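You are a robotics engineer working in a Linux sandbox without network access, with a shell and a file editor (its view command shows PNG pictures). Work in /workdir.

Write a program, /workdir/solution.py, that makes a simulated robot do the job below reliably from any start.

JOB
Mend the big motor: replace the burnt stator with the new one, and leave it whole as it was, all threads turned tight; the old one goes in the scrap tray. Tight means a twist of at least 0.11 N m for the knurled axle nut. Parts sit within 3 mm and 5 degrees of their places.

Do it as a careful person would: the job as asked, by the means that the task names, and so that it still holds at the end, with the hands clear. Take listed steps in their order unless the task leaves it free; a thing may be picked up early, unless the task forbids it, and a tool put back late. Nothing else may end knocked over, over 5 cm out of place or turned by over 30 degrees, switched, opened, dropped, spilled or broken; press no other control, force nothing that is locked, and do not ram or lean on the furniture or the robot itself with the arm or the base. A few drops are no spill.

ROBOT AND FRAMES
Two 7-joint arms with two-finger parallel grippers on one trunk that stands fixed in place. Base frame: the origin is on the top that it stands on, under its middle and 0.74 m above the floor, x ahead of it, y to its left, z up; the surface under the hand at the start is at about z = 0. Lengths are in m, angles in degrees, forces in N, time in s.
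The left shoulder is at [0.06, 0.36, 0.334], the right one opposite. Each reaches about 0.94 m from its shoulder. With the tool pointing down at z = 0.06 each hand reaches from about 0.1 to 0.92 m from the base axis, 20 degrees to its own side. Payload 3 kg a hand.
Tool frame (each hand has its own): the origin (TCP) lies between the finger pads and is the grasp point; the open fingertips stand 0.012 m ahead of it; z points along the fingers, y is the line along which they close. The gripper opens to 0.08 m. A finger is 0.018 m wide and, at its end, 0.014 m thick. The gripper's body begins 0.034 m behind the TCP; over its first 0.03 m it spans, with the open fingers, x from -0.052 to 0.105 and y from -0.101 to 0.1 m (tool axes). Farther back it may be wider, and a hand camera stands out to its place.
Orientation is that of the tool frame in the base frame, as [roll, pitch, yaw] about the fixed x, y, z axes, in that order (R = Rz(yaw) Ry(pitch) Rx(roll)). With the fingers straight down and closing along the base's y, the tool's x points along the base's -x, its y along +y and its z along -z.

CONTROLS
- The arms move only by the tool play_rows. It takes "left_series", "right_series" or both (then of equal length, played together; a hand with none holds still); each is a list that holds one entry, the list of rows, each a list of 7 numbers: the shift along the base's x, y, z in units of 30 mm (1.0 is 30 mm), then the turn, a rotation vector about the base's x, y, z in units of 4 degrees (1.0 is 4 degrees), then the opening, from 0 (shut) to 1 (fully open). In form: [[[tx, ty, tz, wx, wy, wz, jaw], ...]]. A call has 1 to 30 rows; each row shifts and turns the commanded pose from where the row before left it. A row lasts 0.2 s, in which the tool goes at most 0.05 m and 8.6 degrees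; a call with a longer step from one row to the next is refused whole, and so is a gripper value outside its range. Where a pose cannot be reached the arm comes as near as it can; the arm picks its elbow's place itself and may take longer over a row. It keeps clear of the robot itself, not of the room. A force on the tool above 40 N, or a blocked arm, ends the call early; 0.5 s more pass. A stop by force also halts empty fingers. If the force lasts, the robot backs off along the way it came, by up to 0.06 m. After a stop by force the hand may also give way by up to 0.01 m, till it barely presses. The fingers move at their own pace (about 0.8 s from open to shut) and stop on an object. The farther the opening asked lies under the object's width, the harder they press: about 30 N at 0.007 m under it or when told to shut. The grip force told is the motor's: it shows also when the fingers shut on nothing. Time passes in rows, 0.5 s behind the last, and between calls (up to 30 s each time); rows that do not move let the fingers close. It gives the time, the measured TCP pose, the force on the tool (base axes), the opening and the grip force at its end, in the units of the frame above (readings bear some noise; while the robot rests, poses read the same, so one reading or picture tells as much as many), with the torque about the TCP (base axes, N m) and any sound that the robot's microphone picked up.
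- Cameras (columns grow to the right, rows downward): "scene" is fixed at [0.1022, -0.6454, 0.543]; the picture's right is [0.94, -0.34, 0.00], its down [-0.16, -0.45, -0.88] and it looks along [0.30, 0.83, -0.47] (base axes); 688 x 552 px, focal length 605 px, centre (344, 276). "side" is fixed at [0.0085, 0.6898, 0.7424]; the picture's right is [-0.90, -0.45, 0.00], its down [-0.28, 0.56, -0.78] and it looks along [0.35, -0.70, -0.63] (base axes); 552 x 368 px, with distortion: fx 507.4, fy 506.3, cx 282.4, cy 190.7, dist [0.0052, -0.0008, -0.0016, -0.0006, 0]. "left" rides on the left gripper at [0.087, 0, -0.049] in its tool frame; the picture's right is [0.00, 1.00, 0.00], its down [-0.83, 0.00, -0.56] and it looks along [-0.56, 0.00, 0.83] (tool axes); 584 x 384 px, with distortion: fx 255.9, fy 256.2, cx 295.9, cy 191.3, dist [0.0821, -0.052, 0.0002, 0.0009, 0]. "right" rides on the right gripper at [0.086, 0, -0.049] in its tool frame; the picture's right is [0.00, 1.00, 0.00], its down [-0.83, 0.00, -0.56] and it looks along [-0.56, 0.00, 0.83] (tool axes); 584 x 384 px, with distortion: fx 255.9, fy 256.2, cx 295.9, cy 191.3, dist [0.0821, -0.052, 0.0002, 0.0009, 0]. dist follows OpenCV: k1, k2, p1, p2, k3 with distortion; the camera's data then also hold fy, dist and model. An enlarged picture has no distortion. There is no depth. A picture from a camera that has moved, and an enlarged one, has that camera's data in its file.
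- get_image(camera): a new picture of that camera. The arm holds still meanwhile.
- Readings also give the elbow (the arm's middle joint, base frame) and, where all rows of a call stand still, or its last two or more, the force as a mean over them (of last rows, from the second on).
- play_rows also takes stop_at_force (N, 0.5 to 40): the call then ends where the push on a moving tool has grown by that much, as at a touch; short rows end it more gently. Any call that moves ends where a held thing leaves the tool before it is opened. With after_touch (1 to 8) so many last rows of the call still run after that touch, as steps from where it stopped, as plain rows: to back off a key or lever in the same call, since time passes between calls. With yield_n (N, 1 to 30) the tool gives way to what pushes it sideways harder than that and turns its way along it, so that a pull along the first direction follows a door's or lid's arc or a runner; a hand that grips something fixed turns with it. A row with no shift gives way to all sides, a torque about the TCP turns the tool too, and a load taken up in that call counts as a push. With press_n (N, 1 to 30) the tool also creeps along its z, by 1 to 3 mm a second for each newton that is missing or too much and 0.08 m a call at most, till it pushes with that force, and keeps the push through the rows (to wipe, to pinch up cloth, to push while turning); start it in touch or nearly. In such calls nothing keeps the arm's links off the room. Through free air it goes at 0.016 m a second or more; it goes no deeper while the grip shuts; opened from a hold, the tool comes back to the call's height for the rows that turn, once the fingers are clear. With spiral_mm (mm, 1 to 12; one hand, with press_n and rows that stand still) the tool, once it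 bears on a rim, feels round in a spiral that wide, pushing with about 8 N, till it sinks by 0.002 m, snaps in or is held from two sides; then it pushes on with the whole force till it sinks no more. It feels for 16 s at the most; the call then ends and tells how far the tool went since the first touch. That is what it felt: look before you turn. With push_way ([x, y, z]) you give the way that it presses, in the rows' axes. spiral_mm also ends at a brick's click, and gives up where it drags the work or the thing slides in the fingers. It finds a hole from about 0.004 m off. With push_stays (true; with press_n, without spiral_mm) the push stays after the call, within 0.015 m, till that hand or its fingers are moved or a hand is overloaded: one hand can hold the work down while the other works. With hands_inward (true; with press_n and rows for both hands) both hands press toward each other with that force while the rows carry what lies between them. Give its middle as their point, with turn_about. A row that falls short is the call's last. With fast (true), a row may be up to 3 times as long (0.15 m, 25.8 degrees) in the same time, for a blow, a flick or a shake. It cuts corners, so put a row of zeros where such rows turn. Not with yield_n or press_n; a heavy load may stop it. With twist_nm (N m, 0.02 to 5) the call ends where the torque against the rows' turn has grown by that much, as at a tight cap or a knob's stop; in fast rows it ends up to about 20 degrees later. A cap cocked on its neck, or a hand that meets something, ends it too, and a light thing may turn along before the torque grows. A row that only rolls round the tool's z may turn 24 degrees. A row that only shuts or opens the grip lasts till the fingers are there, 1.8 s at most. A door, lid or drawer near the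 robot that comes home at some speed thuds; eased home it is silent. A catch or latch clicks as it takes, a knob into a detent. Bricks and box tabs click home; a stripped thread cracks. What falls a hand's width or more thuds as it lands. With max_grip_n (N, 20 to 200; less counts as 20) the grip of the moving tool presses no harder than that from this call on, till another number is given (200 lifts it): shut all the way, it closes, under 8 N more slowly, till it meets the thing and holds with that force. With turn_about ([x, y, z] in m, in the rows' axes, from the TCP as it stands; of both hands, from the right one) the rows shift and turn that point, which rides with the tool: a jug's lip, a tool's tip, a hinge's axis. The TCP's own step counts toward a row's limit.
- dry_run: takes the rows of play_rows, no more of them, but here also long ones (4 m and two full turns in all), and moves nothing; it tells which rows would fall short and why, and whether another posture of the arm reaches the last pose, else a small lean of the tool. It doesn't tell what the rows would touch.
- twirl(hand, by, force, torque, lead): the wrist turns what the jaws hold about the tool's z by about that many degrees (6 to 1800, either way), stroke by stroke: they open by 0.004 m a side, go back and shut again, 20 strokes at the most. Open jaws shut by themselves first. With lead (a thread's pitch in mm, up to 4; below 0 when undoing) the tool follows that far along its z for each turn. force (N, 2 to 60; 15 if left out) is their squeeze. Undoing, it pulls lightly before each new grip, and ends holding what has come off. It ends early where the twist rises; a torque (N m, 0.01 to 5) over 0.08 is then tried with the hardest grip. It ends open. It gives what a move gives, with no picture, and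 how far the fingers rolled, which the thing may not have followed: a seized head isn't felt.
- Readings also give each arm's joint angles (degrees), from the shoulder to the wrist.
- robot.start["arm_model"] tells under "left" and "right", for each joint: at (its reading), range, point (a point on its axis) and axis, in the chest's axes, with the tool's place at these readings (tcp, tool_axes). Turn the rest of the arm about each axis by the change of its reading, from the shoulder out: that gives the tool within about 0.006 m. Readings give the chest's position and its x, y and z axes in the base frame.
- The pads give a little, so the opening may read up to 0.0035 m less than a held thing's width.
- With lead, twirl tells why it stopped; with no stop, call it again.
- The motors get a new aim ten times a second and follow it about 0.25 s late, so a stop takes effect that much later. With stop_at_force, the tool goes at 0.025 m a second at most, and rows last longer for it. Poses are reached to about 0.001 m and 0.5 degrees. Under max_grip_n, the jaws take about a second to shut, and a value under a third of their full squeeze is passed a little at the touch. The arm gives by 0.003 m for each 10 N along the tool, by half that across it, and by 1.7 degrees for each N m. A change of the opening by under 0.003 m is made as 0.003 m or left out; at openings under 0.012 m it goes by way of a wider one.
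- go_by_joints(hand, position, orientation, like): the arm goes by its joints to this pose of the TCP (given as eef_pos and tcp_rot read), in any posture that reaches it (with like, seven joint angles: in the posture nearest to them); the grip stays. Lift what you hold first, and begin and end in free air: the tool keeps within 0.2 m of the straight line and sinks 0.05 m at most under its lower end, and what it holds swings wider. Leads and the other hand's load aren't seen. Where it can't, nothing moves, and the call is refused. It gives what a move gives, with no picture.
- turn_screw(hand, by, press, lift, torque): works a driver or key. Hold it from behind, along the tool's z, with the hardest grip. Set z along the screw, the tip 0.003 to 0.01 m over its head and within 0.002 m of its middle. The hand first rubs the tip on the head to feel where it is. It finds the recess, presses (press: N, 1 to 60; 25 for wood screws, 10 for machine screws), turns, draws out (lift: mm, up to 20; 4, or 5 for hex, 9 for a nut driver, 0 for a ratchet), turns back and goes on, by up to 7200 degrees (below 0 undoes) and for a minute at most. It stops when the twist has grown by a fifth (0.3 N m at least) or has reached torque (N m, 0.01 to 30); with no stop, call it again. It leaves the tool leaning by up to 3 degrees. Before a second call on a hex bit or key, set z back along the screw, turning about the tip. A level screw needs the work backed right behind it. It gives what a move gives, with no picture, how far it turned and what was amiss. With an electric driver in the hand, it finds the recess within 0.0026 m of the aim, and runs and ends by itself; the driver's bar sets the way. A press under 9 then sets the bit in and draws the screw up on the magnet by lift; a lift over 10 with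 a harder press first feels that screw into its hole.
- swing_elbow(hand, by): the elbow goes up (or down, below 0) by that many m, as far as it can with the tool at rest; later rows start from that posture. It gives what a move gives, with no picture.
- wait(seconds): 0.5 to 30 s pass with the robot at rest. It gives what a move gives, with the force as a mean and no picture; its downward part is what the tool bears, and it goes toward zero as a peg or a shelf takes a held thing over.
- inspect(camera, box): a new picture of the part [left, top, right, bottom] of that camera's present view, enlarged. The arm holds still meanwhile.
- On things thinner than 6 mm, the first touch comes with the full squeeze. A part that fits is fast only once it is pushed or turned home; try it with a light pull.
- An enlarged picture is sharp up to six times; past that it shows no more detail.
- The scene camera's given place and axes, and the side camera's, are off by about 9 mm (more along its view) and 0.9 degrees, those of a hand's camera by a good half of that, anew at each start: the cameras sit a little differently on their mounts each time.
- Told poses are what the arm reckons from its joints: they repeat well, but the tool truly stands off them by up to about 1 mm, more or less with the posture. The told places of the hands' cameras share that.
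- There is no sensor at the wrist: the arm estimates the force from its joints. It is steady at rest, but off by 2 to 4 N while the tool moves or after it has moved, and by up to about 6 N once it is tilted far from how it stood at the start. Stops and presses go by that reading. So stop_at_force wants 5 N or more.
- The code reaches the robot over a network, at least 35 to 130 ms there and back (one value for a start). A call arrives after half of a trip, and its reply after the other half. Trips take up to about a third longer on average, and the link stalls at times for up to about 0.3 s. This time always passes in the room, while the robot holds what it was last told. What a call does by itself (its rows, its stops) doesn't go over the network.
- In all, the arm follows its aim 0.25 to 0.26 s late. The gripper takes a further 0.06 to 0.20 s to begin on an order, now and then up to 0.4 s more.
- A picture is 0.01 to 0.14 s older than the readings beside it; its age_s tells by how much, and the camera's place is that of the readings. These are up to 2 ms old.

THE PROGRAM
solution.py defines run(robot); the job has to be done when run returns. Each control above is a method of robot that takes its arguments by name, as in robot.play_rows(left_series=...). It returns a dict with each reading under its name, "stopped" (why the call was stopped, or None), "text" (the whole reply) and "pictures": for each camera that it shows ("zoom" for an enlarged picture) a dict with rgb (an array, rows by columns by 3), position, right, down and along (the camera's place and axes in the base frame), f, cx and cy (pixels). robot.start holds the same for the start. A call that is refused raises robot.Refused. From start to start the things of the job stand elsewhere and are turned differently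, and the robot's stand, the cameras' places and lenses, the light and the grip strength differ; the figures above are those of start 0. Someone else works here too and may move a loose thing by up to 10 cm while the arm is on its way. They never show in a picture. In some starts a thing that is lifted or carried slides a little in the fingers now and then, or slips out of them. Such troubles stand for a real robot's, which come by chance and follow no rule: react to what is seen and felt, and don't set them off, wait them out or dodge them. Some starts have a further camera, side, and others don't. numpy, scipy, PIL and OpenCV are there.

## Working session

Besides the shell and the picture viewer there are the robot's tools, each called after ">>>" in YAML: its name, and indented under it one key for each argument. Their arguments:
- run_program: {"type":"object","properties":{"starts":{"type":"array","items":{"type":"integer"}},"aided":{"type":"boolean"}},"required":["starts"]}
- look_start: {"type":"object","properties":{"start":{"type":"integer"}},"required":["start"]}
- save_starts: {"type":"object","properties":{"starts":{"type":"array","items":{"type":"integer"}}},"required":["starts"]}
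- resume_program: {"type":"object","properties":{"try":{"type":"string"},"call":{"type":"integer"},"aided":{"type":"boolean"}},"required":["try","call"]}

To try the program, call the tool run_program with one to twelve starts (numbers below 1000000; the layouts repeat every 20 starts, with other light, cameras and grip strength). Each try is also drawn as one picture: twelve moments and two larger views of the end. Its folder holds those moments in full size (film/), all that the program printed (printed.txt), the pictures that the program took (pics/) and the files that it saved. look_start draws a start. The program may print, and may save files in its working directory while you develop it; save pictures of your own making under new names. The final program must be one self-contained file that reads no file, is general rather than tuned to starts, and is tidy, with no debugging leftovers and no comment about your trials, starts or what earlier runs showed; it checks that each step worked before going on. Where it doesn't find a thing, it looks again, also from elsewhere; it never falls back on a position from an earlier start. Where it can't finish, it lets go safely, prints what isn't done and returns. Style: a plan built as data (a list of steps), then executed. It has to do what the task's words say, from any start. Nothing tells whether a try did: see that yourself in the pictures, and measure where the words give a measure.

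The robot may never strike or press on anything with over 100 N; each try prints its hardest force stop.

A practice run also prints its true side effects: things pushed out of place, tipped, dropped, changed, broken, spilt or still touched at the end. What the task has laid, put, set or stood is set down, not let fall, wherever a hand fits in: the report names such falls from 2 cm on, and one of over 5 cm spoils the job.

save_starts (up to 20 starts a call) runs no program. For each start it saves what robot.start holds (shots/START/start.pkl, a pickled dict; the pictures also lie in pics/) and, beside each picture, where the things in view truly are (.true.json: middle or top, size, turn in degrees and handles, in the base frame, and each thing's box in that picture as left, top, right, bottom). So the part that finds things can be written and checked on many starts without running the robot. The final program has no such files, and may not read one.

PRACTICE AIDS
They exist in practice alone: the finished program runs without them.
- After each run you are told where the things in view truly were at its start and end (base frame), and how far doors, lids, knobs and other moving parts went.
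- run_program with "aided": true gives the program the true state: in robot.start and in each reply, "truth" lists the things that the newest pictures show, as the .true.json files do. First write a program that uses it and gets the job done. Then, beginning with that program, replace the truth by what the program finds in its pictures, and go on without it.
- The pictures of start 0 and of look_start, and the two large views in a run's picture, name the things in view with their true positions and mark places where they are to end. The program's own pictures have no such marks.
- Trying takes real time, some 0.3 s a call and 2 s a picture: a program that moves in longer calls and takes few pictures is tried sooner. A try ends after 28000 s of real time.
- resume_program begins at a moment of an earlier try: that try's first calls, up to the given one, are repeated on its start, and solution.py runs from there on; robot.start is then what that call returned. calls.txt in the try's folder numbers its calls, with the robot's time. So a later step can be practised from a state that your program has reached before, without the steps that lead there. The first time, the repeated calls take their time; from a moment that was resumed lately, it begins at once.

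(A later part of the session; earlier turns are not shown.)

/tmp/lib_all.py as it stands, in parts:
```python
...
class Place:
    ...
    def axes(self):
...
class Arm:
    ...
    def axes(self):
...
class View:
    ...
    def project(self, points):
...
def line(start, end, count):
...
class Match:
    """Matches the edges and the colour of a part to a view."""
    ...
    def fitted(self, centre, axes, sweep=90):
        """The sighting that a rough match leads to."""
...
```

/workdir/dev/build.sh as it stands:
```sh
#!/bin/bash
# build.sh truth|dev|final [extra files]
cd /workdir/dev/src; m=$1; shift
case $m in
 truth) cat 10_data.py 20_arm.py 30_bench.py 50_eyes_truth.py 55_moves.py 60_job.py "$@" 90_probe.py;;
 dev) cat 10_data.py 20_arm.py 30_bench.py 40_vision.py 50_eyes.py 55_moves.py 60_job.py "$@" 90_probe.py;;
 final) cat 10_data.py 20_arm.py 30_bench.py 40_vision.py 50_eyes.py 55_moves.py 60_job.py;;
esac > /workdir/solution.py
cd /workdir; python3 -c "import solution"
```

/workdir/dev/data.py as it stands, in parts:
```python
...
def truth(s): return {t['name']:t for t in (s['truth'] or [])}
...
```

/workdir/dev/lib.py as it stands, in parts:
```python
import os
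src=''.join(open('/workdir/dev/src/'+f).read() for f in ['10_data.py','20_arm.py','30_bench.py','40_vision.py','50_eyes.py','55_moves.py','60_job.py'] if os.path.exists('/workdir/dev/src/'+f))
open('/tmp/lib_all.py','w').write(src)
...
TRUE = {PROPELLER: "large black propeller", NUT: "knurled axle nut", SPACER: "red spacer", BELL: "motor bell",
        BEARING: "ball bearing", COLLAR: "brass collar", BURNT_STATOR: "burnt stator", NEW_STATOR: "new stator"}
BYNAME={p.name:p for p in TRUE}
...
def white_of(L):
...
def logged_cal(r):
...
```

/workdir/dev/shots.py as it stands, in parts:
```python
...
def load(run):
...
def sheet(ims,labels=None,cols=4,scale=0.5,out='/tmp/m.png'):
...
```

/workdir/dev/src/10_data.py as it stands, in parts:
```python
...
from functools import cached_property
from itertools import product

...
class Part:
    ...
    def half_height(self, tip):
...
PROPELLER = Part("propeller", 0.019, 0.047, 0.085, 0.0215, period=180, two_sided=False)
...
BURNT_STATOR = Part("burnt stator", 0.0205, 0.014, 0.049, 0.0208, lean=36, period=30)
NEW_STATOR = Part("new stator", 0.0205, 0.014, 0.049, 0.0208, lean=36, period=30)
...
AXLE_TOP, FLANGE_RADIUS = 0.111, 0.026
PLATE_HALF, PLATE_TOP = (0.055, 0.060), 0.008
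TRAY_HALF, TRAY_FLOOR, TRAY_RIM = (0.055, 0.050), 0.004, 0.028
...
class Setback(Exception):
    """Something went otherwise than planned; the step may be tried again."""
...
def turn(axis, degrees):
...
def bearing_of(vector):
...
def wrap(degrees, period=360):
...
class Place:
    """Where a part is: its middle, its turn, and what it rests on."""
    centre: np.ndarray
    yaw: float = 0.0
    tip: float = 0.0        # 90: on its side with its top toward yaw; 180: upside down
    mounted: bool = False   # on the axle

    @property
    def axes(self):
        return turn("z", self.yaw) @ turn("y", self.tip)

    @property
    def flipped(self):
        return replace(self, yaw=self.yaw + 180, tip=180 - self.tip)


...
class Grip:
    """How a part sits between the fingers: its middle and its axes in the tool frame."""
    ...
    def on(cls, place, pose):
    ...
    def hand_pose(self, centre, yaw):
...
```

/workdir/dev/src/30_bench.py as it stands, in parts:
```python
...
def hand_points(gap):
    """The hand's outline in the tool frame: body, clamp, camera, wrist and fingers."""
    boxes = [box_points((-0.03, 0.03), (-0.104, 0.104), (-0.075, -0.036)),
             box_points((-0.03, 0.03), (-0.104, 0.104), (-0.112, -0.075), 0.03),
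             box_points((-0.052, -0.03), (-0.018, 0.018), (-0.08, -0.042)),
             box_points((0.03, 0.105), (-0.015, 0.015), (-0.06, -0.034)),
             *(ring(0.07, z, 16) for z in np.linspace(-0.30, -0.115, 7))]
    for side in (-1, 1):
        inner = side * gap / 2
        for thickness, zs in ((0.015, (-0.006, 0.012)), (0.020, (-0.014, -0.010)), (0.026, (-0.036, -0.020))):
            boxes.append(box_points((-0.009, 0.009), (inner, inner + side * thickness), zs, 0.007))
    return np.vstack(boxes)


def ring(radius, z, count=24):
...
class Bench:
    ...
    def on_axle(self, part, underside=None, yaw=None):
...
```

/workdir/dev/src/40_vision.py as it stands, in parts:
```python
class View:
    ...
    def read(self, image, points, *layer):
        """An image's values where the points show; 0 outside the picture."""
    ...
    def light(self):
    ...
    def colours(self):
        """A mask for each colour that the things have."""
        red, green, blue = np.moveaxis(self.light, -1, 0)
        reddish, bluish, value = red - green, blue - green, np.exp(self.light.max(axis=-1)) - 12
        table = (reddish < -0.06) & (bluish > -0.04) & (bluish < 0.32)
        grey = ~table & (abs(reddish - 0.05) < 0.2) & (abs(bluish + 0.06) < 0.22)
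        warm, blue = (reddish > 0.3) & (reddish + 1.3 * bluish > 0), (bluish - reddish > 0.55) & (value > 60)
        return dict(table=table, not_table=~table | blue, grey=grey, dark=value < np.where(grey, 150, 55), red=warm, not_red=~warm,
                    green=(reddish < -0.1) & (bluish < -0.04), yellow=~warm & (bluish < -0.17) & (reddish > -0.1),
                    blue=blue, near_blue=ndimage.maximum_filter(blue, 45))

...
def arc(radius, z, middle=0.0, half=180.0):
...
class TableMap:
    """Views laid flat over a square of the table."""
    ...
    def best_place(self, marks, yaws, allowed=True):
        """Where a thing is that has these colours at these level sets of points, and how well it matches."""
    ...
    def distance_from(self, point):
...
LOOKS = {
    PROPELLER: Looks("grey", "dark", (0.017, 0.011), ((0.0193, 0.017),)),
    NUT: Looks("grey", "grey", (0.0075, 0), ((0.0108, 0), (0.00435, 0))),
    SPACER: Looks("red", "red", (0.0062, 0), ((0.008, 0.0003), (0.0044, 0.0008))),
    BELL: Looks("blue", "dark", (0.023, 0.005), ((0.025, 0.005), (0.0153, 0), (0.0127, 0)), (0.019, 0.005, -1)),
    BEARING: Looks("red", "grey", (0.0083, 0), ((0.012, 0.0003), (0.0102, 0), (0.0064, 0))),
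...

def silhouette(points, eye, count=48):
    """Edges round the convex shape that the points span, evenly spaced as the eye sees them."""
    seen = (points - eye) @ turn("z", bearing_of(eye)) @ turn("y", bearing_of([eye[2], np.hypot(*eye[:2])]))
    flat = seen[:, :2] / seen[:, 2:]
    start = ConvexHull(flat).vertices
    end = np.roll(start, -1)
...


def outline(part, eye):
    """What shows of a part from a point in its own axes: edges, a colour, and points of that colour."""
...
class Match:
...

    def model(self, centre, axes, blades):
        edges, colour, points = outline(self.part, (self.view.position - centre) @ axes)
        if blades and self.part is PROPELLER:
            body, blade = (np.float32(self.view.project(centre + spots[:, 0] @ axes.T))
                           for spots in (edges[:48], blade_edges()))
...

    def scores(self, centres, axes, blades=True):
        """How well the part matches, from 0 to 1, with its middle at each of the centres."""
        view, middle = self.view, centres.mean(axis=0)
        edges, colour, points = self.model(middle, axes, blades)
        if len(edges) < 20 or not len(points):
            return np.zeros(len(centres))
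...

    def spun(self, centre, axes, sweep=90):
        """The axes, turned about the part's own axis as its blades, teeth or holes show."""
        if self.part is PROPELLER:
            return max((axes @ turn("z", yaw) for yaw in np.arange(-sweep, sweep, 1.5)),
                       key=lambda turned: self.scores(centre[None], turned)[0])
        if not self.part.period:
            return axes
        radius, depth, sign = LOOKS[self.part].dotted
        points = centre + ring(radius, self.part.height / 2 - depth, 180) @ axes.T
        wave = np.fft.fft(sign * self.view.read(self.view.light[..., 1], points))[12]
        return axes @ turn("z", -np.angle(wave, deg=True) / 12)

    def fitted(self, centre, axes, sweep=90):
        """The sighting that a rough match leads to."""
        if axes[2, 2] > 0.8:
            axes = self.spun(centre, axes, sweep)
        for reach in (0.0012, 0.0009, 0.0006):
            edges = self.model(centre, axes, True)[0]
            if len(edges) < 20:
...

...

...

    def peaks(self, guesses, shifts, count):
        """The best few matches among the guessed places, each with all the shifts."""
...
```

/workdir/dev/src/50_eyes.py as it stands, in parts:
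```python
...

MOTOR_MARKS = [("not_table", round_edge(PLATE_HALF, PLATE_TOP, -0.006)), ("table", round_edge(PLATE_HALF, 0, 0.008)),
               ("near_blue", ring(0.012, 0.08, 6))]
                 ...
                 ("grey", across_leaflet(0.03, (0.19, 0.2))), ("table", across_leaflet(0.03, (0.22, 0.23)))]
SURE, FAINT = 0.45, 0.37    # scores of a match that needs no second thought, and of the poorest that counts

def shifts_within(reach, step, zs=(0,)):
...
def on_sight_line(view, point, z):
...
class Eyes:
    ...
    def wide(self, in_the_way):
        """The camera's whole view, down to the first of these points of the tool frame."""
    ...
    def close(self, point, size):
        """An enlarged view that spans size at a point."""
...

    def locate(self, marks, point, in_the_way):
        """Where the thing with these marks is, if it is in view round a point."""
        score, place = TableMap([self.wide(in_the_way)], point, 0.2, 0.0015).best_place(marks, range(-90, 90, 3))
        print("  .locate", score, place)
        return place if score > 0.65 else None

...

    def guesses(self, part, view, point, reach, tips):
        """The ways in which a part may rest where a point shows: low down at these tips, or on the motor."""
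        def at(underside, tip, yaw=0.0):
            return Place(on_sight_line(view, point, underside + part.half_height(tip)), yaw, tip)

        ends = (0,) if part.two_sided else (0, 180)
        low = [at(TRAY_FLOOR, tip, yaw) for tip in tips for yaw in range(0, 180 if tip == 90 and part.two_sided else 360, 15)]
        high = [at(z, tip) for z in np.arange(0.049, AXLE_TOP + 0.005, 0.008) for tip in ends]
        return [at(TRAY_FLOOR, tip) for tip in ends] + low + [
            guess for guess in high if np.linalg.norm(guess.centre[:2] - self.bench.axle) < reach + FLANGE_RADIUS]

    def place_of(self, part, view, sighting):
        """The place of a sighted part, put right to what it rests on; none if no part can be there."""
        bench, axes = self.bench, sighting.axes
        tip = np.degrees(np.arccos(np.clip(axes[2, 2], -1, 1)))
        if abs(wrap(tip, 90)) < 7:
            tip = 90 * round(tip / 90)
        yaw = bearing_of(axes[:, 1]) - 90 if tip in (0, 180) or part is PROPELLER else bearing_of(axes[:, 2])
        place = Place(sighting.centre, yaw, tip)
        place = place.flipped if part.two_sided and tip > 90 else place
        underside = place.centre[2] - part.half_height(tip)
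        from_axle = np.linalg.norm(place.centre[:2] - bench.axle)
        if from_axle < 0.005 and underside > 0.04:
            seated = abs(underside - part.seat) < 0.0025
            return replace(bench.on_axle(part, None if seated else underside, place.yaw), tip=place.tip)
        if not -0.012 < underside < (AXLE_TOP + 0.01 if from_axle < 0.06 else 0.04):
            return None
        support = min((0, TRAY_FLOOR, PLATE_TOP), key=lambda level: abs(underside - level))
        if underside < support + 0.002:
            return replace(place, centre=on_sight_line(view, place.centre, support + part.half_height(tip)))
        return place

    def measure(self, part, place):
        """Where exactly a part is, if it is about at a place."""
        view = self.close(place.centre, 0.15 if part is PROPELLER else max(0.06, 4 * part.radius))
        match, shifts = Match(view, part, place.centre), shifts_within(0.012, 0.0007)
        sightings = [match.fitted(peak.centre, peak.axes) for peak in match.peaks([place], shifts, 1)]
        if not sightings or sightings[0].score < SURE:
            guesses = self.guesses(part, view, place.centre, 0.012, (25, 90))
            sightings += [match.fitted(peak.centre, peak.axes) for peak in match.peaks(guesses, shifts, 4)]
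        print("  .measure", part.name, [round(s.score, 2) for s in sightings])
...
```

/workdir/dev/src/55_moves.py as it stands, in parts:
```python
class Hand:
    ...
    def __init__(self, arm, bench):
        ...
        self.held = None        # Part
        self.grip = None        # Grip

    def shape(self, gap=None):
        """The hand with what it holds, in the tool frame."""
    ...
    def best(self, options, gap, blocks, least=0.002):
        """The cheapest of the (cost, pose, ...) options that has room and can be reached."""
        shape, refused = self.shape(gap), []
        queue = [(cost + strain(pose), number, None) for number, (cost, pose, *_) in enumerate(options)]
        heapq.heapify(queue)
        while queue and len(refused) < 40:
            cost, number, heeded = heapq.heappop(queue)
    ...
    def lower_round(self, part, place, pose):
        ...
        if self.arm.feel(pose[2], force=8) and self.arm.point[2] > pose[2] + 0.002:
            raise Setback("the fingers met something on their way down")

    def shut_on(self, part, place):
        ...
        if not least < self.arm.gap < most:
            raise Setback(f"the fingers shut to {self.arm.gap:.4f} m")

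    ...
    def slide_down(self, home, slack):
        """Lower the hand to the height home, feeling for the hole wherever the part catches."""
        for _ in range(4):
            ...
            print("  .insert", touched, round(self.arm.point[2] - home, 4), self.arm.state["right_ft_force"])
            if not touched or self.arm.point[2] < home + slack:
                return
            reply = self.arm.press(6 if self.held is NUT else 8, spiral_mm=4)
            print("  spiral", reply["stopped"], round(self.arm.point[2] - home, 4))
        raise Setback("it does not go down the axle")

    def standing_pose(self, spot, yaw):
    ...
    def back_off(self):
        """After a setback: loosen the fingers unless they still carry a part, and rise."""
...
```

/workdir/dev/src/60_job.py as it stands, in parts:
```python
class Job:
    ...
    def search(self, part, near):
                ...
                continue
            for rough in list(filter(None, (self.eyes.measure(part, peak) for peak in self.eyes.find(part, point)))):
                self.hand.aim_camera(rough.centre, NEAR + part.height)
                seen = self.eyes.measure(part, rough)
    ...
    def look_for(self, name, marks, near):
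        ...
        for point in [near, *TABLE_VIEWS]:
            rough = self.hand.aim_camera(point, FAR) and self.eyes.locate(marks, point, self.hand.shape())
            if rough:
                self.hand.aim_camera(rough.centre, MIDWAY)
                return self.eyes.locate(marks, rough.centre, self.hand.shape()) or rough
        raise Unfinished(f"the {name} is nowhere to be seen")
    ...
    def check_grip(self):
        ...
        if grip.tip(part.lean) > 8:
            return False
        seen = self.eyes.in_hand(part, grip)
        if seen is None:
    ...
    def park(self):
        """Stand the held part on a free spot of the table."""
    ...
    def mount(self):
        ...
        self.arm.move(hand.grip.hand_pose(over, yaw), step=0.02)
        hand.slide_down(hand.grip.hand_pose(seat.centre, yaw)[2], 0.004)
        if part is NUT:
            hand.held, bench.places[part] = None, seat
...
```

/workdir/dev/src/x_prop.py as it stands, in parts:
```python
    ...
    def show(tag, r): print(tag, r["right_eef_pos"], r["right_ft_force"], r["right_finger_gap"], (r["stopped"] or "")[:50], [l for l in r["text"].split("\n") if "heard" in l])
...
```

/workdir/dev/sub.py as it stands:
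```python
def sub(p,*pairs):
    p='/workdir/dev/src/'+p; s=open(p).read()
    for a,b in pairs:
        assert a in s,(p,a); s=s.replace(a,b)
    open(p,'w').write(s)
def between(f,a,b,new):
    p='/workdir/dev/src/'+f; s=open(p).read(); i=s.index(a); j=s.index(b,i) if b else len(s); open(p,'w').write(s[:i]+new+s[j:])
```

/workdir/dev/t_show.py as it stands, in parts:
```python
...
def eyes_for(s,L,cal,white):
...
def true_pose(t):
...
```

View /tmp/m.png

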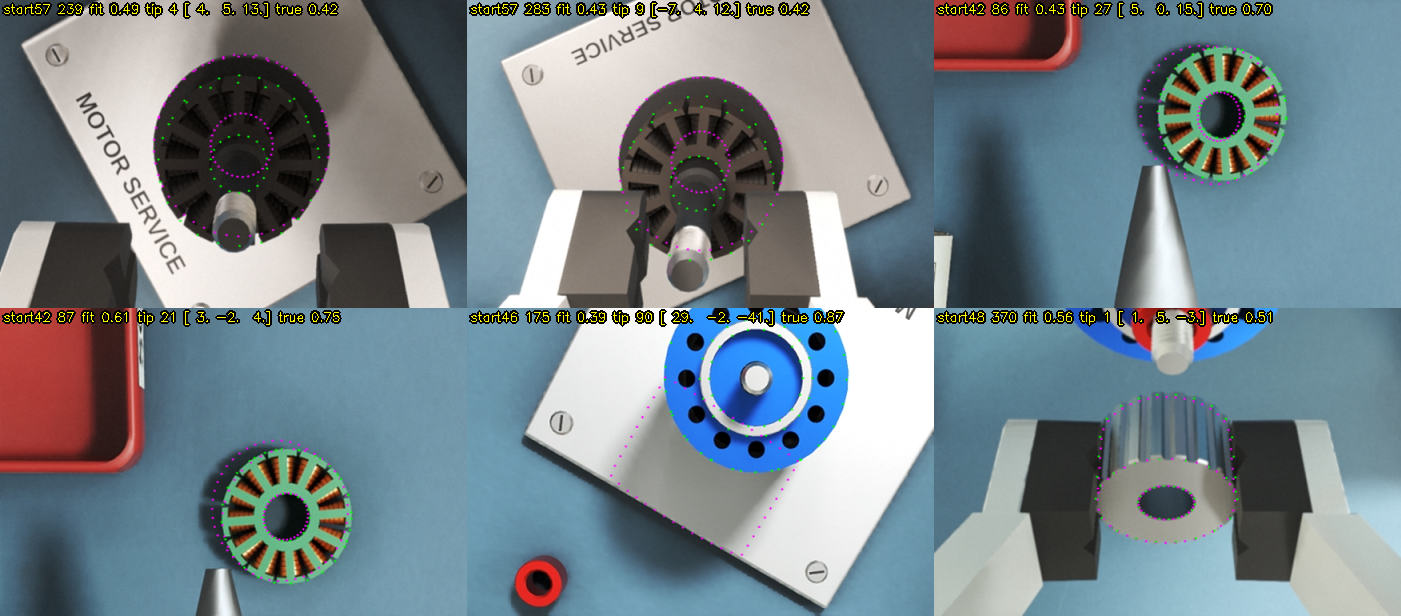

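```bash
cd /workdir/dev; grep -E "^ (33[0-9]) " ../runs/032_start50/trace.txt | grep -v dry_run | sed -E 's/ +/ /g' | cut -c1-260 | head -6; grep "stopped by" ../runs/032_start50/trace.txt | grep -E "feel<lower_round" | sed -E 's/ +/ /g; s/ q=.*//' | cut -c40-190 | sed -n '1p;2p;8p;15p'; grep -E "force|blocked" ../runs/032_start57/trace.txt | sed -E 's/ +/ /g; s/ q=\[[^]]*\]//' | cut -c1-230 | head -4;  cat > t_r.py <<'E'
from t_show import *
ims=[]
for r,n in (('032_start42',87),('032_start57',239)):
    L=load(r); s=[s for s in L if s['n']==n][0]; e=eyes_for(s,L,logged_cal(r),white_of(L)); p=BYNAME[s['loc']['part']]; t=truth(s)[TRUE[p]]; c=true_pose(t); v=e.view
    S=Match(v,p,c).fitted(c,np.eye(3)); g=np.arange(-.024,.024,.0001); P=np.stack(np.meshgrid(g,g,[.007]),-1)[:,:,0]@S.axes.T+S.centre
    im=cv2.remap(v.picture['rgb'],np.float32(v.project(P)),None,cv2.INTER_CUBIC); im=np.uint8(255*(im/255.)**(.5 if n>100 else 1))
    for k in range(0,480,20): cv2.line(im,(k,236),(k,244),(255,255,0)); cv2.line(im,(400,k),(406,k),(255,255,0))
    ims.append(im)
sheet(ims,None,2,1.2)
E
python3 t_r.py
```

```text
 330 t= 600.0 play_rows play<feel<back_off<bring p=[0.1979, 0.0143, 0.1419] r=[-179.9, -35.7, -79.9] F=[-0.7, 0.8, -1.9] Mz=-0.26 gap=0.0659 g=0.1 q=[7, 34, 70, 130, -41, 82, 7] 
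 331 t= 601.7 play_rows play<feel<back_off<bring p=[0.1983, 0.0146, 0.1614] r=[-179.9, -35.7, -79.9] F=[-0.6, -0.3, -1.2] Mz=-0.13 gap=0.0659 g=0.1 q=[4, 32, 73, 130, -38, 84, 5] 
 334 t= 603.7 play_rows play<move<travel<hover_over p=[0.1979, 0.0147, 0.0705] r=[-179.9, -36.0, -80.0] F=[-1.3, 0.0, 1.6] Mz=-0.06 gap=0.0659 g=0.0 q=[15, 42, 59, 128, -48, 78, 11] 
 335 inspect 
 336 t= 605.4 play_rows stand<set_gap<lower_round<reach_round p=[0.198, 0.0147, 0.0706] r=[-179.9, -35.9, -80.0] F=[-1.3, 0.2, 1.7] Mz=-0.07 gap=0.0569 g=0.0 q=[15, 42, 59, 128, -48, 78, 11] 
 337 t= 606.9 play_rows play<move<lower_round<reach_round p=[0.198, 0.0146, 0.0364] r=[-179.9, -35.9, -79.9] F=[0.0, -0.1, 1.4] Mz=-0.06 gap=0.0569 g=0.0 q=[18, 46, 55, 127, -52, 76, 13] 
 128 t= 114.4 play_rows play<feel<set_down<stand_at p=[0.4052, 0.217, 0.022] r=[180.0, 0.1, -80.0] F=[0.2, 1.2, 0.7] Mz=0.28 gap=0.0376 g=37.6 stopped in row 10 (right hand): the force on the tool changed by as much as was asked; 
 153 t= 317.4 play_rows play<feel<set_down<stand_at p=[0.2682, 0.1663, 0.0132] r=[-180.0, -0.1, 40.0] F=[0.4, 0.9, 0.4] Mz=0.1 gap=0.0207 g=37.6 stopped in row 11 (right hand): the force on the tool changed by as much as was asked
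 172 t= 343.5 play_rows play<feel<set_down<stand_at p=[0.3283, 0.1689, 0.0193] r=[-179.8, 0.2, -119.7] F=[1.0, -0.5, 1.6] Mz=0.17 gap=0.0146 g=38.0 stopped in row 10 (right hand): the force on the tool changed by as much as was as
 192 t= 371.3 play_rows play<feel<set_down<stand_at p=[0.3513, 0.098, 0.0346] r=[-180.0, 0.0, -120.1] F=[1.6, -0.2, 0.8] Mz=0.02 gap=0.0495 g=38.1 stopped in row 10 (right hand): the force on the tool changed by as much as was ask
```

View /tmp/m.png

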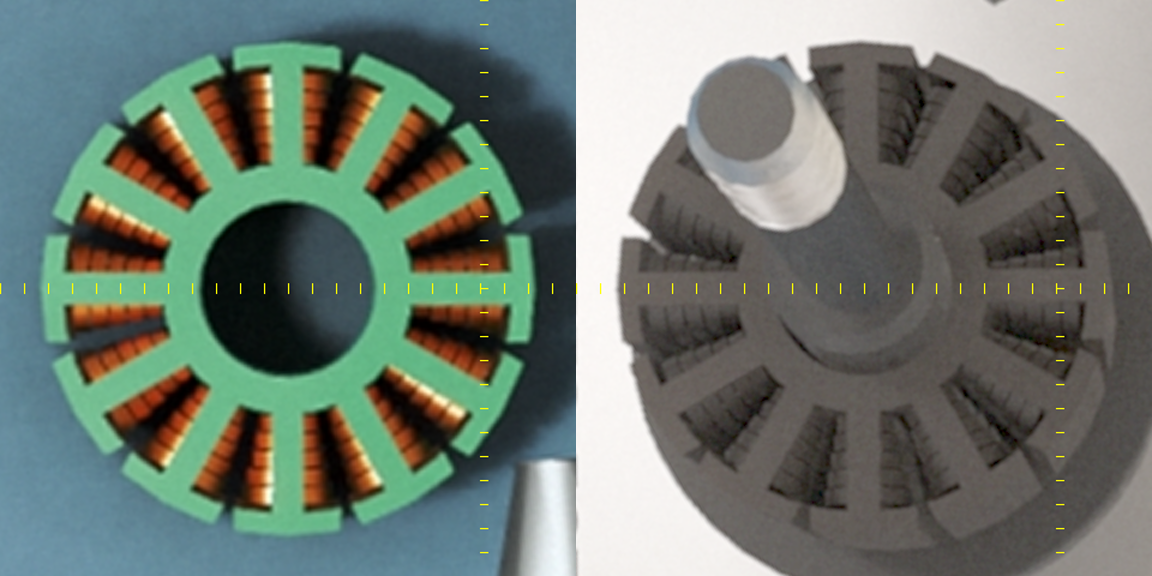

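```bash
cd /workdir/dev; grep -E "feel<lower_round" ../runs/032_start50/trace.txt | sed -E 's/ +/ /g; s/ q=\[[^]]*\]//' | cut -c60-290 | sed -n '8p;9p;15p;22p'; grep -E "the force on the tool (passed|rose|went|was|exceed)|blocked|above" ../runs/032_start57/trace.txt | sed -E 's/ +/ /g; s/ q=\[[^]]*\]//' | cut -c1-250 | head -3; grep -A60 "^step 12" ../runs/032_start57/log.txt | grep -v "  \.\|WRONG" | sort | uniq -c | cut -c1-160; python3 shots.py 032_start50 335 335 1 1
```

```text
=[0.1979, 0.0147, 0.0249] r=[-179.9, -35.7, -80.4] F=[-0.4, -0.6, -0.2] Mz=-0.11 gap=0.0569 g=0.0 stopped in row 6 (right hand): the force on the tool changed by as much as was asked; the commanded pose now l 
=[0.1979, 0.0149, 0.0246] r=[-179.6, -35.5, -80.2] F=[0.1, 0.2, -0.1] Mz=-0.23 gap=0.0569 g=0.1 stopped in row 6 (right hand): the force on the tool changed by as much as was asked; the commanded pose now l 
=[0.1985, 0.0148, 0.0235] r=[-179.8, -35.5, -80.4] F=[-0.3, -0.5, -0.6] Mz=-0.09 gap=0.0569 g=0.1 stopped in row 6 (right hand): the force on the tool changed by as much as was asked; the commanded pose now l 
=[0.1984, 0.0148, 0.0239] r=[-179.8, -35.4, -80.3] F=[-0.2, -1.4, -0.5] Mz=-0.11 gap=0.0569 g=0.1 stopped in row 6 (right hand): the force on the tool changed by as much as was asked; the commanded pose now l 
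 338 t= 564.9 play_rows stand<set_gap<shut_on<fetch p=[0.2947, 0.2859, 0.0807] r=[-179.8, -36.3, 64.8] F=[-1.2, 0.1, -0.8] Mz=-0.08 gap=0.0075 g=38.2 stopped in row 2 (right hand): the force on the tool passed its limit at 40 N (the readings are from
 381 t= 621.0 play_rows stand<set_gap<shut_on<fetch p=[0.2954, 0.2854, 0.0811] r=[180.0, -36.4, 59.8] F=[-0.2, -1.0, 0.4] Mz=-0.07 gap=0.0075 g=38.3 stopped in row 1 (right hand): the force on the tool passed its limit at 40 N (the readings are from 
 427 t= 691.1 play_rows play<move<lift<fetch p=[0.2932, 0.2867, 0.0811] r=[-179.9, -35.5, 75.2] F=[-2.6, -4.0, -2.0] Mz=-0.13 gap=0.0075 g=38.3 stopped in row 5 (right hand): the force on the tool passed its limit at 51 N (the readings are from after
      8   burnt stator: the fingers shut to 0.0075 m
      2   burnt stator: the fingers shut to 0.0077 m
      1   burnt stator: the fingers shut to 0.0121 m
      1 step 12: put the burnt stator in the scrap tray
```

View /workdir/runs/032_start50/film.png

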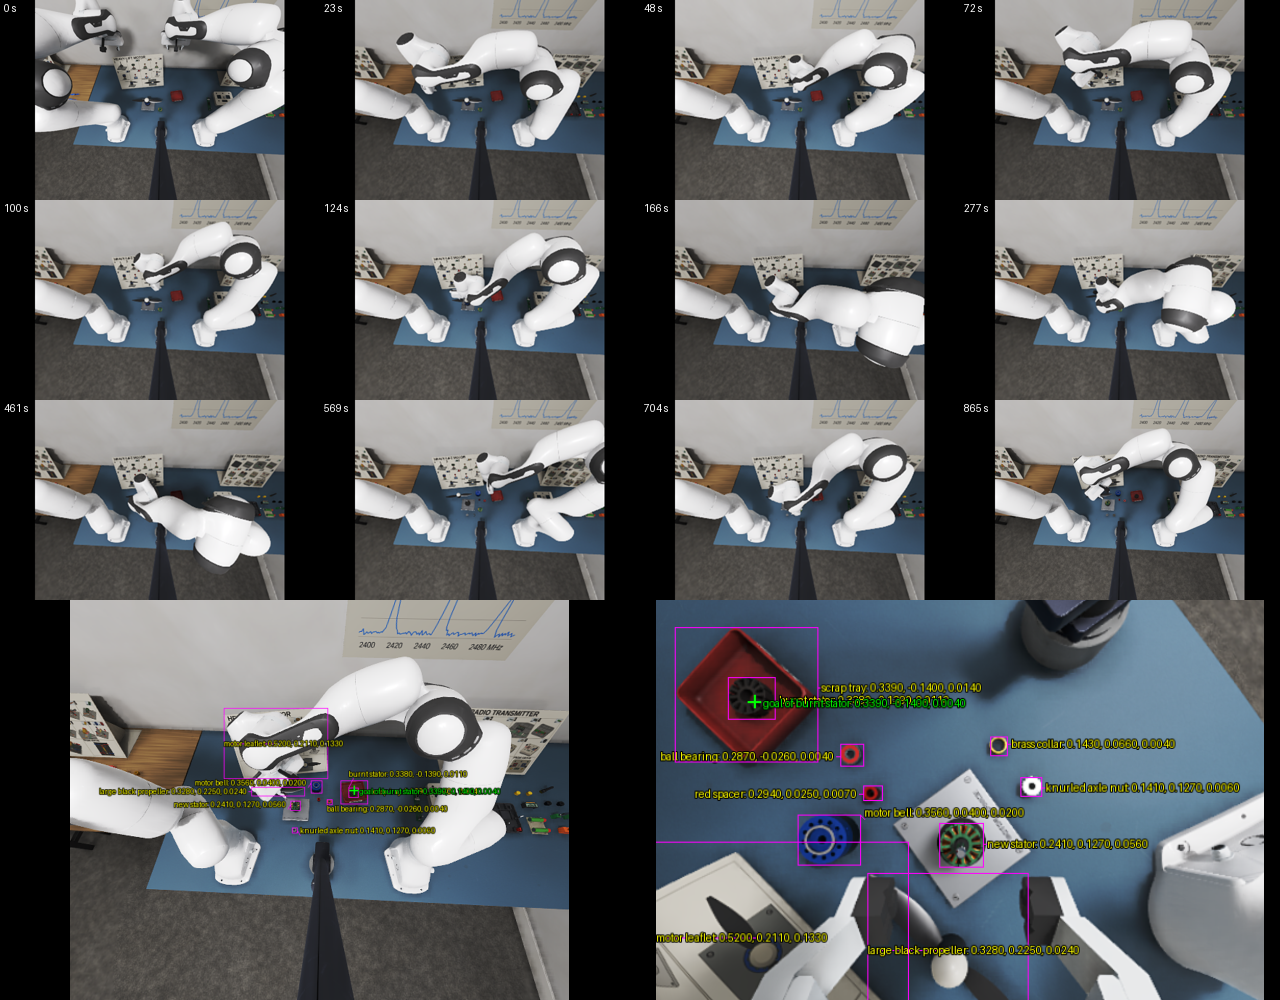

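```bash
cd /workdir/dev; cat > /tmp/e.py <<'E'
import sys,re; sys.path.insert(0,'/workdir/dev')
from sub import *
sub('10_data.py',
('''    mounted: bool = False   # on the axle
''','''    mounted: bool = False   # on the axle
    score: float = 1.0      # how well it matched the picture
'''))
sub('30_bench.py',
('(-0.112, -0.075), 0.03),','(-0.112, -0.075), 0.014),'),
('''             *(ring(0.07, z, 16) for z in np.linspace(-0.30, -0.115, 7))]''',
'''             *(ring(0.072, z, 36) for z in np.linspace(-0.175, -0.115, 6)),
             *(ring(0.072, z, 16) for z in np.linspace(-0.30, -0.20, 4))]'''))
sub('40_vision.py',
('''        warm, blue = (reddish > 0.3) & (reddish + 1.3 * bluish > 0), (bluish - reddish > 0.55) & (value > 60)
''','''        warm, deep_blue = (reddish > 0.3) & (reddish + 1.3 * bluish > 0), (bluish > 0.4) & (reddish < -0.25)
'''),
('not_table=~table | blue,','bare_or_red=table | warm,'.replace('bare_or_red=table | warm','motor=~table & ~warm')),
('''blue=blue, near_blue=ndimage.maximum_filter(blue, 45))''','''blue=(bluish - reddish > 0.55) & (value > 60), near_blue=ndimage.maximum_filter(deep_blue, 45))'''),
('''def silhouette(''','''def slot_edges(z):
    """The edges of the slots between a stator's teeth."""
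    tooth = np.vstack([line([0.0125, -0.0013, z], [0.0165, -0.0013, z], 2), line([0.0125, 0.0013, z], [0.0165, 0.0013, z], 2),
                       line([0.0183, -0.0028, z], [0.0183, 0.0028, z], 2), arc(0.0104, z, 15, 5)])
    return np.vstack([tooth @ turn("z", yaw) for yaw in range(0, 360, 30)])


def silhouette('''),
('''    def model(self, centre, axes, blades):
        edges, colour, points = outline(self.part, (self.view.position - centre) @ axes)
        if blades and self.part is PROPELLER:
''','''    def model(self, centre, axes, details):
        """The edges, the colour and its points that are in the view; details are blades and slots."""
        eye = (self.view.position - centre) @ axes
        edges, colour, points = outline(self.part, eye)
        if details and self.part in (BURNT_STATOR, NEW_STATOR) and abs(eye[2]) > 0.6 * np.hypot(*eye[:2]):
            edges = np.vstack([edges, slot_edges(np.sign(eye[2]) * self.part.height / 2)])
        if details and self.part is PROPELLER:
'''),
('def scores(self, centres, axes, blades=True):','def scores(self, centres, axes, details=True):'),
('self.model(middle, axes, blades)','self.model(middle, axes, details)'),
('''        points = centre + ring(radius, self.part.height / 2 - depth, 180) @ axes.T
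''','''        facing = np.sign((self.view.position - centre) @ axes[:, 2])
        points = centre + ring(radius, facing * (self.part.height / 2 - depth), 180) @ axes.T
'''),
('''        if axes[2, 2] > 0.8:
            axes = self.spun(centre, axes, sweep)
        for reach in (0.0012, 0.0009, 0.0006):
''','''        if self.part is PROPELLER and axes[2, 2] > 0.8:
            axes = self.spun(centre, axes, sweep)
        for reach in (0.0012, 0.0009, 0.0006):
            axes = self.indexed(centre, axes)
'''))
between('40_vision.py','    def spun(','    def fitted(','''    def spun(self, centre, axes, sweep=90):
        """The propeller's axes, turned as its blades show."""
        return max((axes @ turn("z", yaw) for yaw in np.arange(-sweep, sweep, 1.5)),
                   key=lambda turned: self.scores(centre[None], turned)[0])

    def indexed(self, centre, axes):
        """The axes, turned as the part's teeth or holes show, if it has any that face the camera."""
        sight = self.view.position - centre
        facing = sight @ axes[:, 2] / np.linalg.norm(sight)
        if not LOOKS[self.part].dotted or (abs(facing) if self.part.two_sided else facing) < 0.5:
            return axes
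        radius, depth, sign = LOOKS[self.part].dotted
        points = centre + ring(radius, np.sign(facing) * (self.part.height / 2 - depth), 180) @ axes.T
        wave = np.fft.fft(sign * self.view.read(self.view.light[..., 1], points))[12]
        return axes @ turn("z", -np.angle(wave, deg=True) / 12)

''')
between('40_vision.py','    def peaks(',None,'''    def peaks(self, guesses, shifts):
        """Matches among the guessed places, each with all the shifts: the best, then the best elsewhere, and so on."""
        scores = np.array([self.scores(guess.centre + shifts, guess.axes, guess.tip == 90 and self.part is PROPELLER)
                           for guess in guesses])
        while scores.max() > 0.15:
            row, column = np.unravel_index(scores.argmax(), scores.shape)
            yield replace(guesses[row], centre=guesses[row].centre + shifts[column])
            scores[:, np.linalg.norm(shifts - shifts[column], axis=1) < 1.5 * self.part.radius] = 0
''')
sub('10_data.py',('from itertools import product','from itertools import islice, product'))
sub('50_eyes.py',('MOTOR_MARKS = [("not_table",','MOTOR_MARKS = [("motor",'),
('''    def locate(self, marks, point, in_the_way):
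        """Where the thing with these marks is, if it is in view round a point."""
        score, place = TableMap([self.wide(in_the_way)], point, 0.2, 0.0015).best_place(marks, range(-90, 90, 3))
''','''    def locate(self, marks, point, reach, in_the_way):
        """Where the thing with these marks is, if it is in view within reach of a point."""
        table = TableMap([self.wide(in_the_way)], point, reach + 0.09, 0.0015)
        score, place = table.best_place(marks, range(-90, 90, 3), table.distance_from(point[:2]) < reach)
'''))
between('50_eyes.py','    def guesses(',None,'''    def guesses(self, part, view, point, reach, tips):
        """The ways in which a part may rest where a point shows, in groups: by its tip, and on the motor."""
        def at(underside, tip, yaw=0.0):
            return Place(on_sight_line(view, point, underside + part.half_height(tip)), yaw, tip)

        ends = (0,) if part.two_sided else (0, 180)
        groups = [[at(z, tip) for z in (0, PLATE_TOP)] for tip in ends]
        groups += [[at(TRAY_FLOOR, tip, yaw) for yaw in range(0, 180 if tip == 90 and part.two_sided else 360, 15)]
                   for tip in tips]
        high = [at(z, tip) for z in np.arange(0.049, AXLE_TOP + 0.005, 0.008) for tip in ends]
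        high = [guess for guess in high if np.linalg.norm(guess.centre[:2] - self.bench.axle) < reach + FLANGE_RADIUS]
        return groups + [high] * bool(high)

    def place_of(self, part, view, sighting):
        """The place of a sighted part, put right to what it rests on; none if no part can be there."""
        bench, axes = self.bench, sighting.axes
        tip = np.degrees(np.arccos(np.clip(axes[2, 2], -1, 1)))
        if abs(wrap(tip, 90)) < 7:
            tip = 90 * round(tip / 90)
        yaw = bearing_of(axes[:, 1]) - 90 if tip in (0, 180) or part is PROPELLER else bearing_of(axes[:, 2])
        place = Place(sighting.centre, yaw, tip, score=sighting.score - 0.1 * (tip not in (0, 180)))
        place = place.flipped if part.two_sided and tip > 90 else place
        underside = place.centre[2] - part.half_height(tip)
        from_axle = np.linalg.norm(place.centre[:2] - bench.axle)
        if from_axle < 0.004 and underside > 0.04:
            seated = abs(underside - part.seat) < 0.0025
            return replace(place, centre=bench.on_axle(part, None if seated else underside).centre, mounted=True)
        through_axle = from_axle < part.radius and underside < AXLE_TOP - 0.01
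        if through_axle or not -0.012 < underside < (AXLE_TOP + 0.01 if from_axle < 0.06 else 0.04):
            return None
        support = min((0, TRAY_FLOOR, PLATE_TOP), key=lambda level: abs(underside - level))
        if underside < support + 0.002:
            return replace(place, centre=on_sight_line(view, place.centre, support + part.half_height(tip)))
        return place

    def measure(self, part, place):
        """Where exactly a part is, if it is about at a place."""
        view = self.close(place.centre, 0.15 if part is PROPELLER else max(0.06, 4 * part.radius))
        match, found = Match(view, part, place.centre), []
        for group in [[place], *self.guesses(part, view, place.centre, 0.012, (25, 90))]:
            for peak in islice(match.peaks(group, shifts_within(0.012, 0.0007)), 1):
                found.append(self.place_of(part, view, match.fitted(peak.centre, peak.axes)))
            if found and found[0] and found[0].score > SURE:
                break
        print("  .measure", part.name, [p and round(float(p.score), 2) for p in found])
        return max((seen for seen in found if seen and seen.score > FAINT), key=lambda seen: seen.score, default=None)

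    def find(self, part, point):
        """Where a part seems to be in the stretch of table round a point; the likeliest place first."""
        point = np.array([*point, 0])
        view = self.close(point, 0.24)
        peaks = Match(view, part, point).peaks(sum(self.guesses(part, view, point, 0.13, (90,)), []), shifts_within(0.13, 0.001))
        others = [place for place in self.bench.places.values() if not place.mounted]
        peaks = (peak for peak in peaks if all(np.linalg.norm(peak.centre - other.centre) > 0.008 for other in others))
        return sorted(filter(None, [self.measure(part, peak) for peak in islice(peaks, 3)]), key=lambda seen: -seen.score)

    def in_hand(self, part, grip):
        """How a held part sits in the fingers now; none if it is not seen there."""
        point, hand = self.arm.point, self.arm.axes
        centre, axes = point + hand @ grip.offset, hand @ grip.axes
        view = self.close(centre, 0.13 if part is PROPELLER else max(0.05, 3.6 * part.radius))
        match = Match(view, part, centre)
        slides = centre + shifts_within(0.003, 0.0005, np.arange(-0.012, 0.004, 0.0005))
        sighting = match.fitted(slides[match.scores(slides, axes, False).argmax()], axes, sweep=15)
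        # Its distance shows poorly, and it slides downward rather than sideways.
        sight, aside = sighting.centre - view.position, (sighting.centre - centre)[:2]
        seen = sighting.centre - sight * (aside @ sight[:2]) / (sight[:2] @ sight[:2] + 0.12 * sight @ sight)
        offset = (seen - point) @ hand * [1, 0, 1]
        swing = Rotation.from_matrix(axes.T @ sighting.axes).as_rotvec(degrees=True)
        print("  .in_hand", part.name, round(sighting.score, 2), 1000 * (offset - grip.offset), swing.round(1))
        if sighting.score < FAINT:
            return None
        if np.hypot(*swing[:2]) < 3:
            swing[:2] = 0
        slid = np.linalg.norm(offset - grip.offset) > 0.0015
        return Grip(offset if slid else grip.offset, grip.axes @ Rotation.from_rotvec(swing, degrees=True).as_matrix())
''')
sub('50_eyes.py',('SURE, FAINT = 0.45, 0.37','SURE, FAINT = 0.5, 0.36'))
sub('55_moves.py',
('''        self.grip = None        # Grip
''','''        self.grip = None        # Grip
        self.shunned = []       # poses in which a grasp has failed
'''),
('shape, refused = self.shape(gap), []','shape, refused = self.shape(gap), list(self.shunned)'),
('while queue and len(refused) < 40:','while queue and len(refused) < len(self.shunned) + 40:'),
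('''            raise Setback("the fingers met something on their way down")''','''            self.shunned.append(pose)
            raise Setback("the hand met something on its way down")'''),
('''            raise Setback(f"the fingers shut to''','''            self.shunned.append(self.arm.pose)
            raise Setback(f"the fingers shut to'''),
('''        """Lower the hand to the height home, feeling for the hole wherever the part catches."""''',
 '''        """Lower the hand to the height home, feeling for the hole wherever the part catches; tell whether it got there."""'''),
('''home + slack:
                return
''','''home + slack:
                return True
'''),
('''        raise Setback("it does not go down the axle")
''','''        return False
'''))
sub('60_job.py',
('''            for rough in list(filter(None, (self.eyes.measure(part, peak) for peak in self.eyes.find(part, point)))):
''','''            for rough in self.eyes.find(part, point):
'''),
('self.eyes.locate(marks, point, self.hand.shape())','self.eyes.locate(marks, np.array(point), 0.14, self.hand.shape())'),
('self.eyes.locate(marks, rough.centre, self.hand.shape())','self.eyes.locate(marks, rough.centre, 0.03, self.hand.shape())'),
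('''        hand.slide_down(hand.grip.hand_pose(seat.centre, yaw)[2], 0.004)
''','''        if not hand.slide_down(hand.grip.hand_pose(seat.centre, yaw)[2], 0.004):
            hand.back_off()
            return self.park()
'''))
E
python3 /tmp/e.py; OMP_NUM_THREADS=1 python3 t_show.py 032_start57:239,283,317 032_start42:85,86,87 032_start46:175 032_start48:370 | cut -c1-150; OMP_NUM_THREADS=1 python3 t_meas2.py 032_start42,032_start45,032_start54 | grep stator | cut -c1-175; python3 -c "
from lib import *
print(len(hand_points(.05)))"
```

```text
start57 239 fit 0.53 tip 0 [-1. -1.  1.] true 0.53 [0.53] ([0.29, 0.278, 0.056], 0)
start57 283 fit 0.51 tip 0 [-1. -1.  1.] true 0.50 [0.34, 0.24, 0.23, 0.32, 0.51] ([0.29, 0.278, 0.056], 0)
start57 317 fit 0.36 tip 9 [ 2.  4. 10.] true 0.51 [0.36, 0.21, 0.22, 0.35, 0.36] ([0.291, 0.278, 0.056], 0)
start42 85 fit 0.78 tip 3 [0. 0. 1.] true 0.79 [0.78] ([0.273, 0.089, 0.007], 0)
start42 86 fit 0.42 tip 28 [ 5.  0. 15.] true 0.78 [0.19, 0.14, 0.42, 0.28] ([0.273, 0.089, 0.007], 0)
start42 87 fit 0.62 tip 22 [ 3. -2.  4.] true 0.79 [0.23, 0.24, 0.62, 0.31] ([0.273, 0.089, 0.007], 0)
start46 175 fit 0.39 tip 90 [ 29.  -2. -41.] true 0.87 [0.39, 0.39] ([0.191, 0.177, 0.07], 0)
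start48 370 fit 0.56 tip 1 [ 1.  5. -3.] true 0.51 [0.56] ([0.242, 0.225, 0.132], 1)
burnt stator hand  n  3 q [0.63 0.64 0.7 ] mean [-0.7  0.4 -0.1  0.1 -0.3 -0.2] sd [0.2 0.6 1.  0.6 0.5 0.2] max [0.9 1.2 1.5 0.9 0.8 0.5]
burnt stator mount n  3 q [0.56 0.56 0.56] mean [-0.8  0.4 -0.2  0.2 -0.3 -0.1] sd [0.3 0.9 1.1 0.1 0.3 0.1] max [1.2 1.2 1.7 0.4 0.5 0.2]
burnt stator table n  6 q [0.71 0.73 0.76] mean [-0.6  0.2 -0.3 -0.1  0.2 -0.2] sd [0.3 0.9 0.6 0.6 0.7 0.1] max [1.  1.5 1.6 1.2 1.  0.4]
new stator   hand  n  6 q [0.65 0.67 0.72] mean [-0.6  0.5  0.1  0.  -0.2  0.1] sd [0.4 0.6 0.7 0.2 0.5 0.2] max [1.2 1.2 1.1 0.4 0.7 0.4]
new stator   mount n  3 q [0.63 0.64 0.69] mean [-1.1  0.6  0.   0.3 -0.2  0.3] sd [0.2 0.2 1.  0.1 0.4 0.3] max [1.4 0.9 1.2 0.4 0.6 0.7]
new stator   table n  9 q [0.73 0.74 0.78] mean [-1.  -0.1 -0.3 -0.3 -1.5 -0.1] sd [0.2 0.7 0.6 1.8 1.3 0.3] max [1.2 1.3 1.4 3.7 4.5 0.7]
1776
```

```bash
cd /workdir/dev; python3 - <<'E'
from sub import *
between('50_eyes.py','        match, found = Match(view, part, place.centre), []','        print("  .measure"','''        match, found = Match(view, part, place.centre), []
        threaded = [self.bench.on_axle(part, z) for z in np.arange(part.seat, AXLE_TOP + 0.002, 0.002)]
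        threaded = [guess for guess in threaded
                    if np.linalg.norm(on_sight_line(view, place.centre, guess.centre[2]) - guess.centre) < 0.025]
        for group in filter(None, [[place], threaded, *self.guesses(part, view, place.centre, 0.012, (25, 90))]):
            for peak in islice(match.peaks(group, shifts_within(0.002 if group[0].mounted else 0.012, 0.0007)), 1):
                found.append(self.place_of(part, view, match.fitted(peak.centre, peak.axes)))
            if found and found[0] and found[0].score > SURE and not found[0].tip:
                break
''')
sub('50_eyes.py',('''        return groups + [high] * bool(high)''','''        return [*groups, high]'''))
E
OMP_NUM_THREADS=1 python3 t_show.py 032_start57:239,283,317 032_start46:175 | cut -c1-150; ./build.sh dev
```

```text
start57 239 fit 0.54 tip 0 [-0. -1.  1.] true 0.53 [0.54] ([0.29, 0.278, 0.056], 0)
start57 283 fit 0.51 tip 0 [-1. -1.  1.] true 0.50 [0.34, 0.5, 0.24, 0.23, 0.32, 0.51] ([0.29, 0.278, 0.056], 0)
start57 317 fit 0.52 tip 0 [-1. -1.  1.] true 0.51 [0.36, 0.52, 0.21, 0.22, 0.35, 0.36] ([0.291, 0.278, 0.056], 0)
start46 175 fit 0.46 tip 5 [-3. -2. 23.] true 0.87 [0.39, 0.46, 0.39] ([0.191, 0.177, 0.07], 0)
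```

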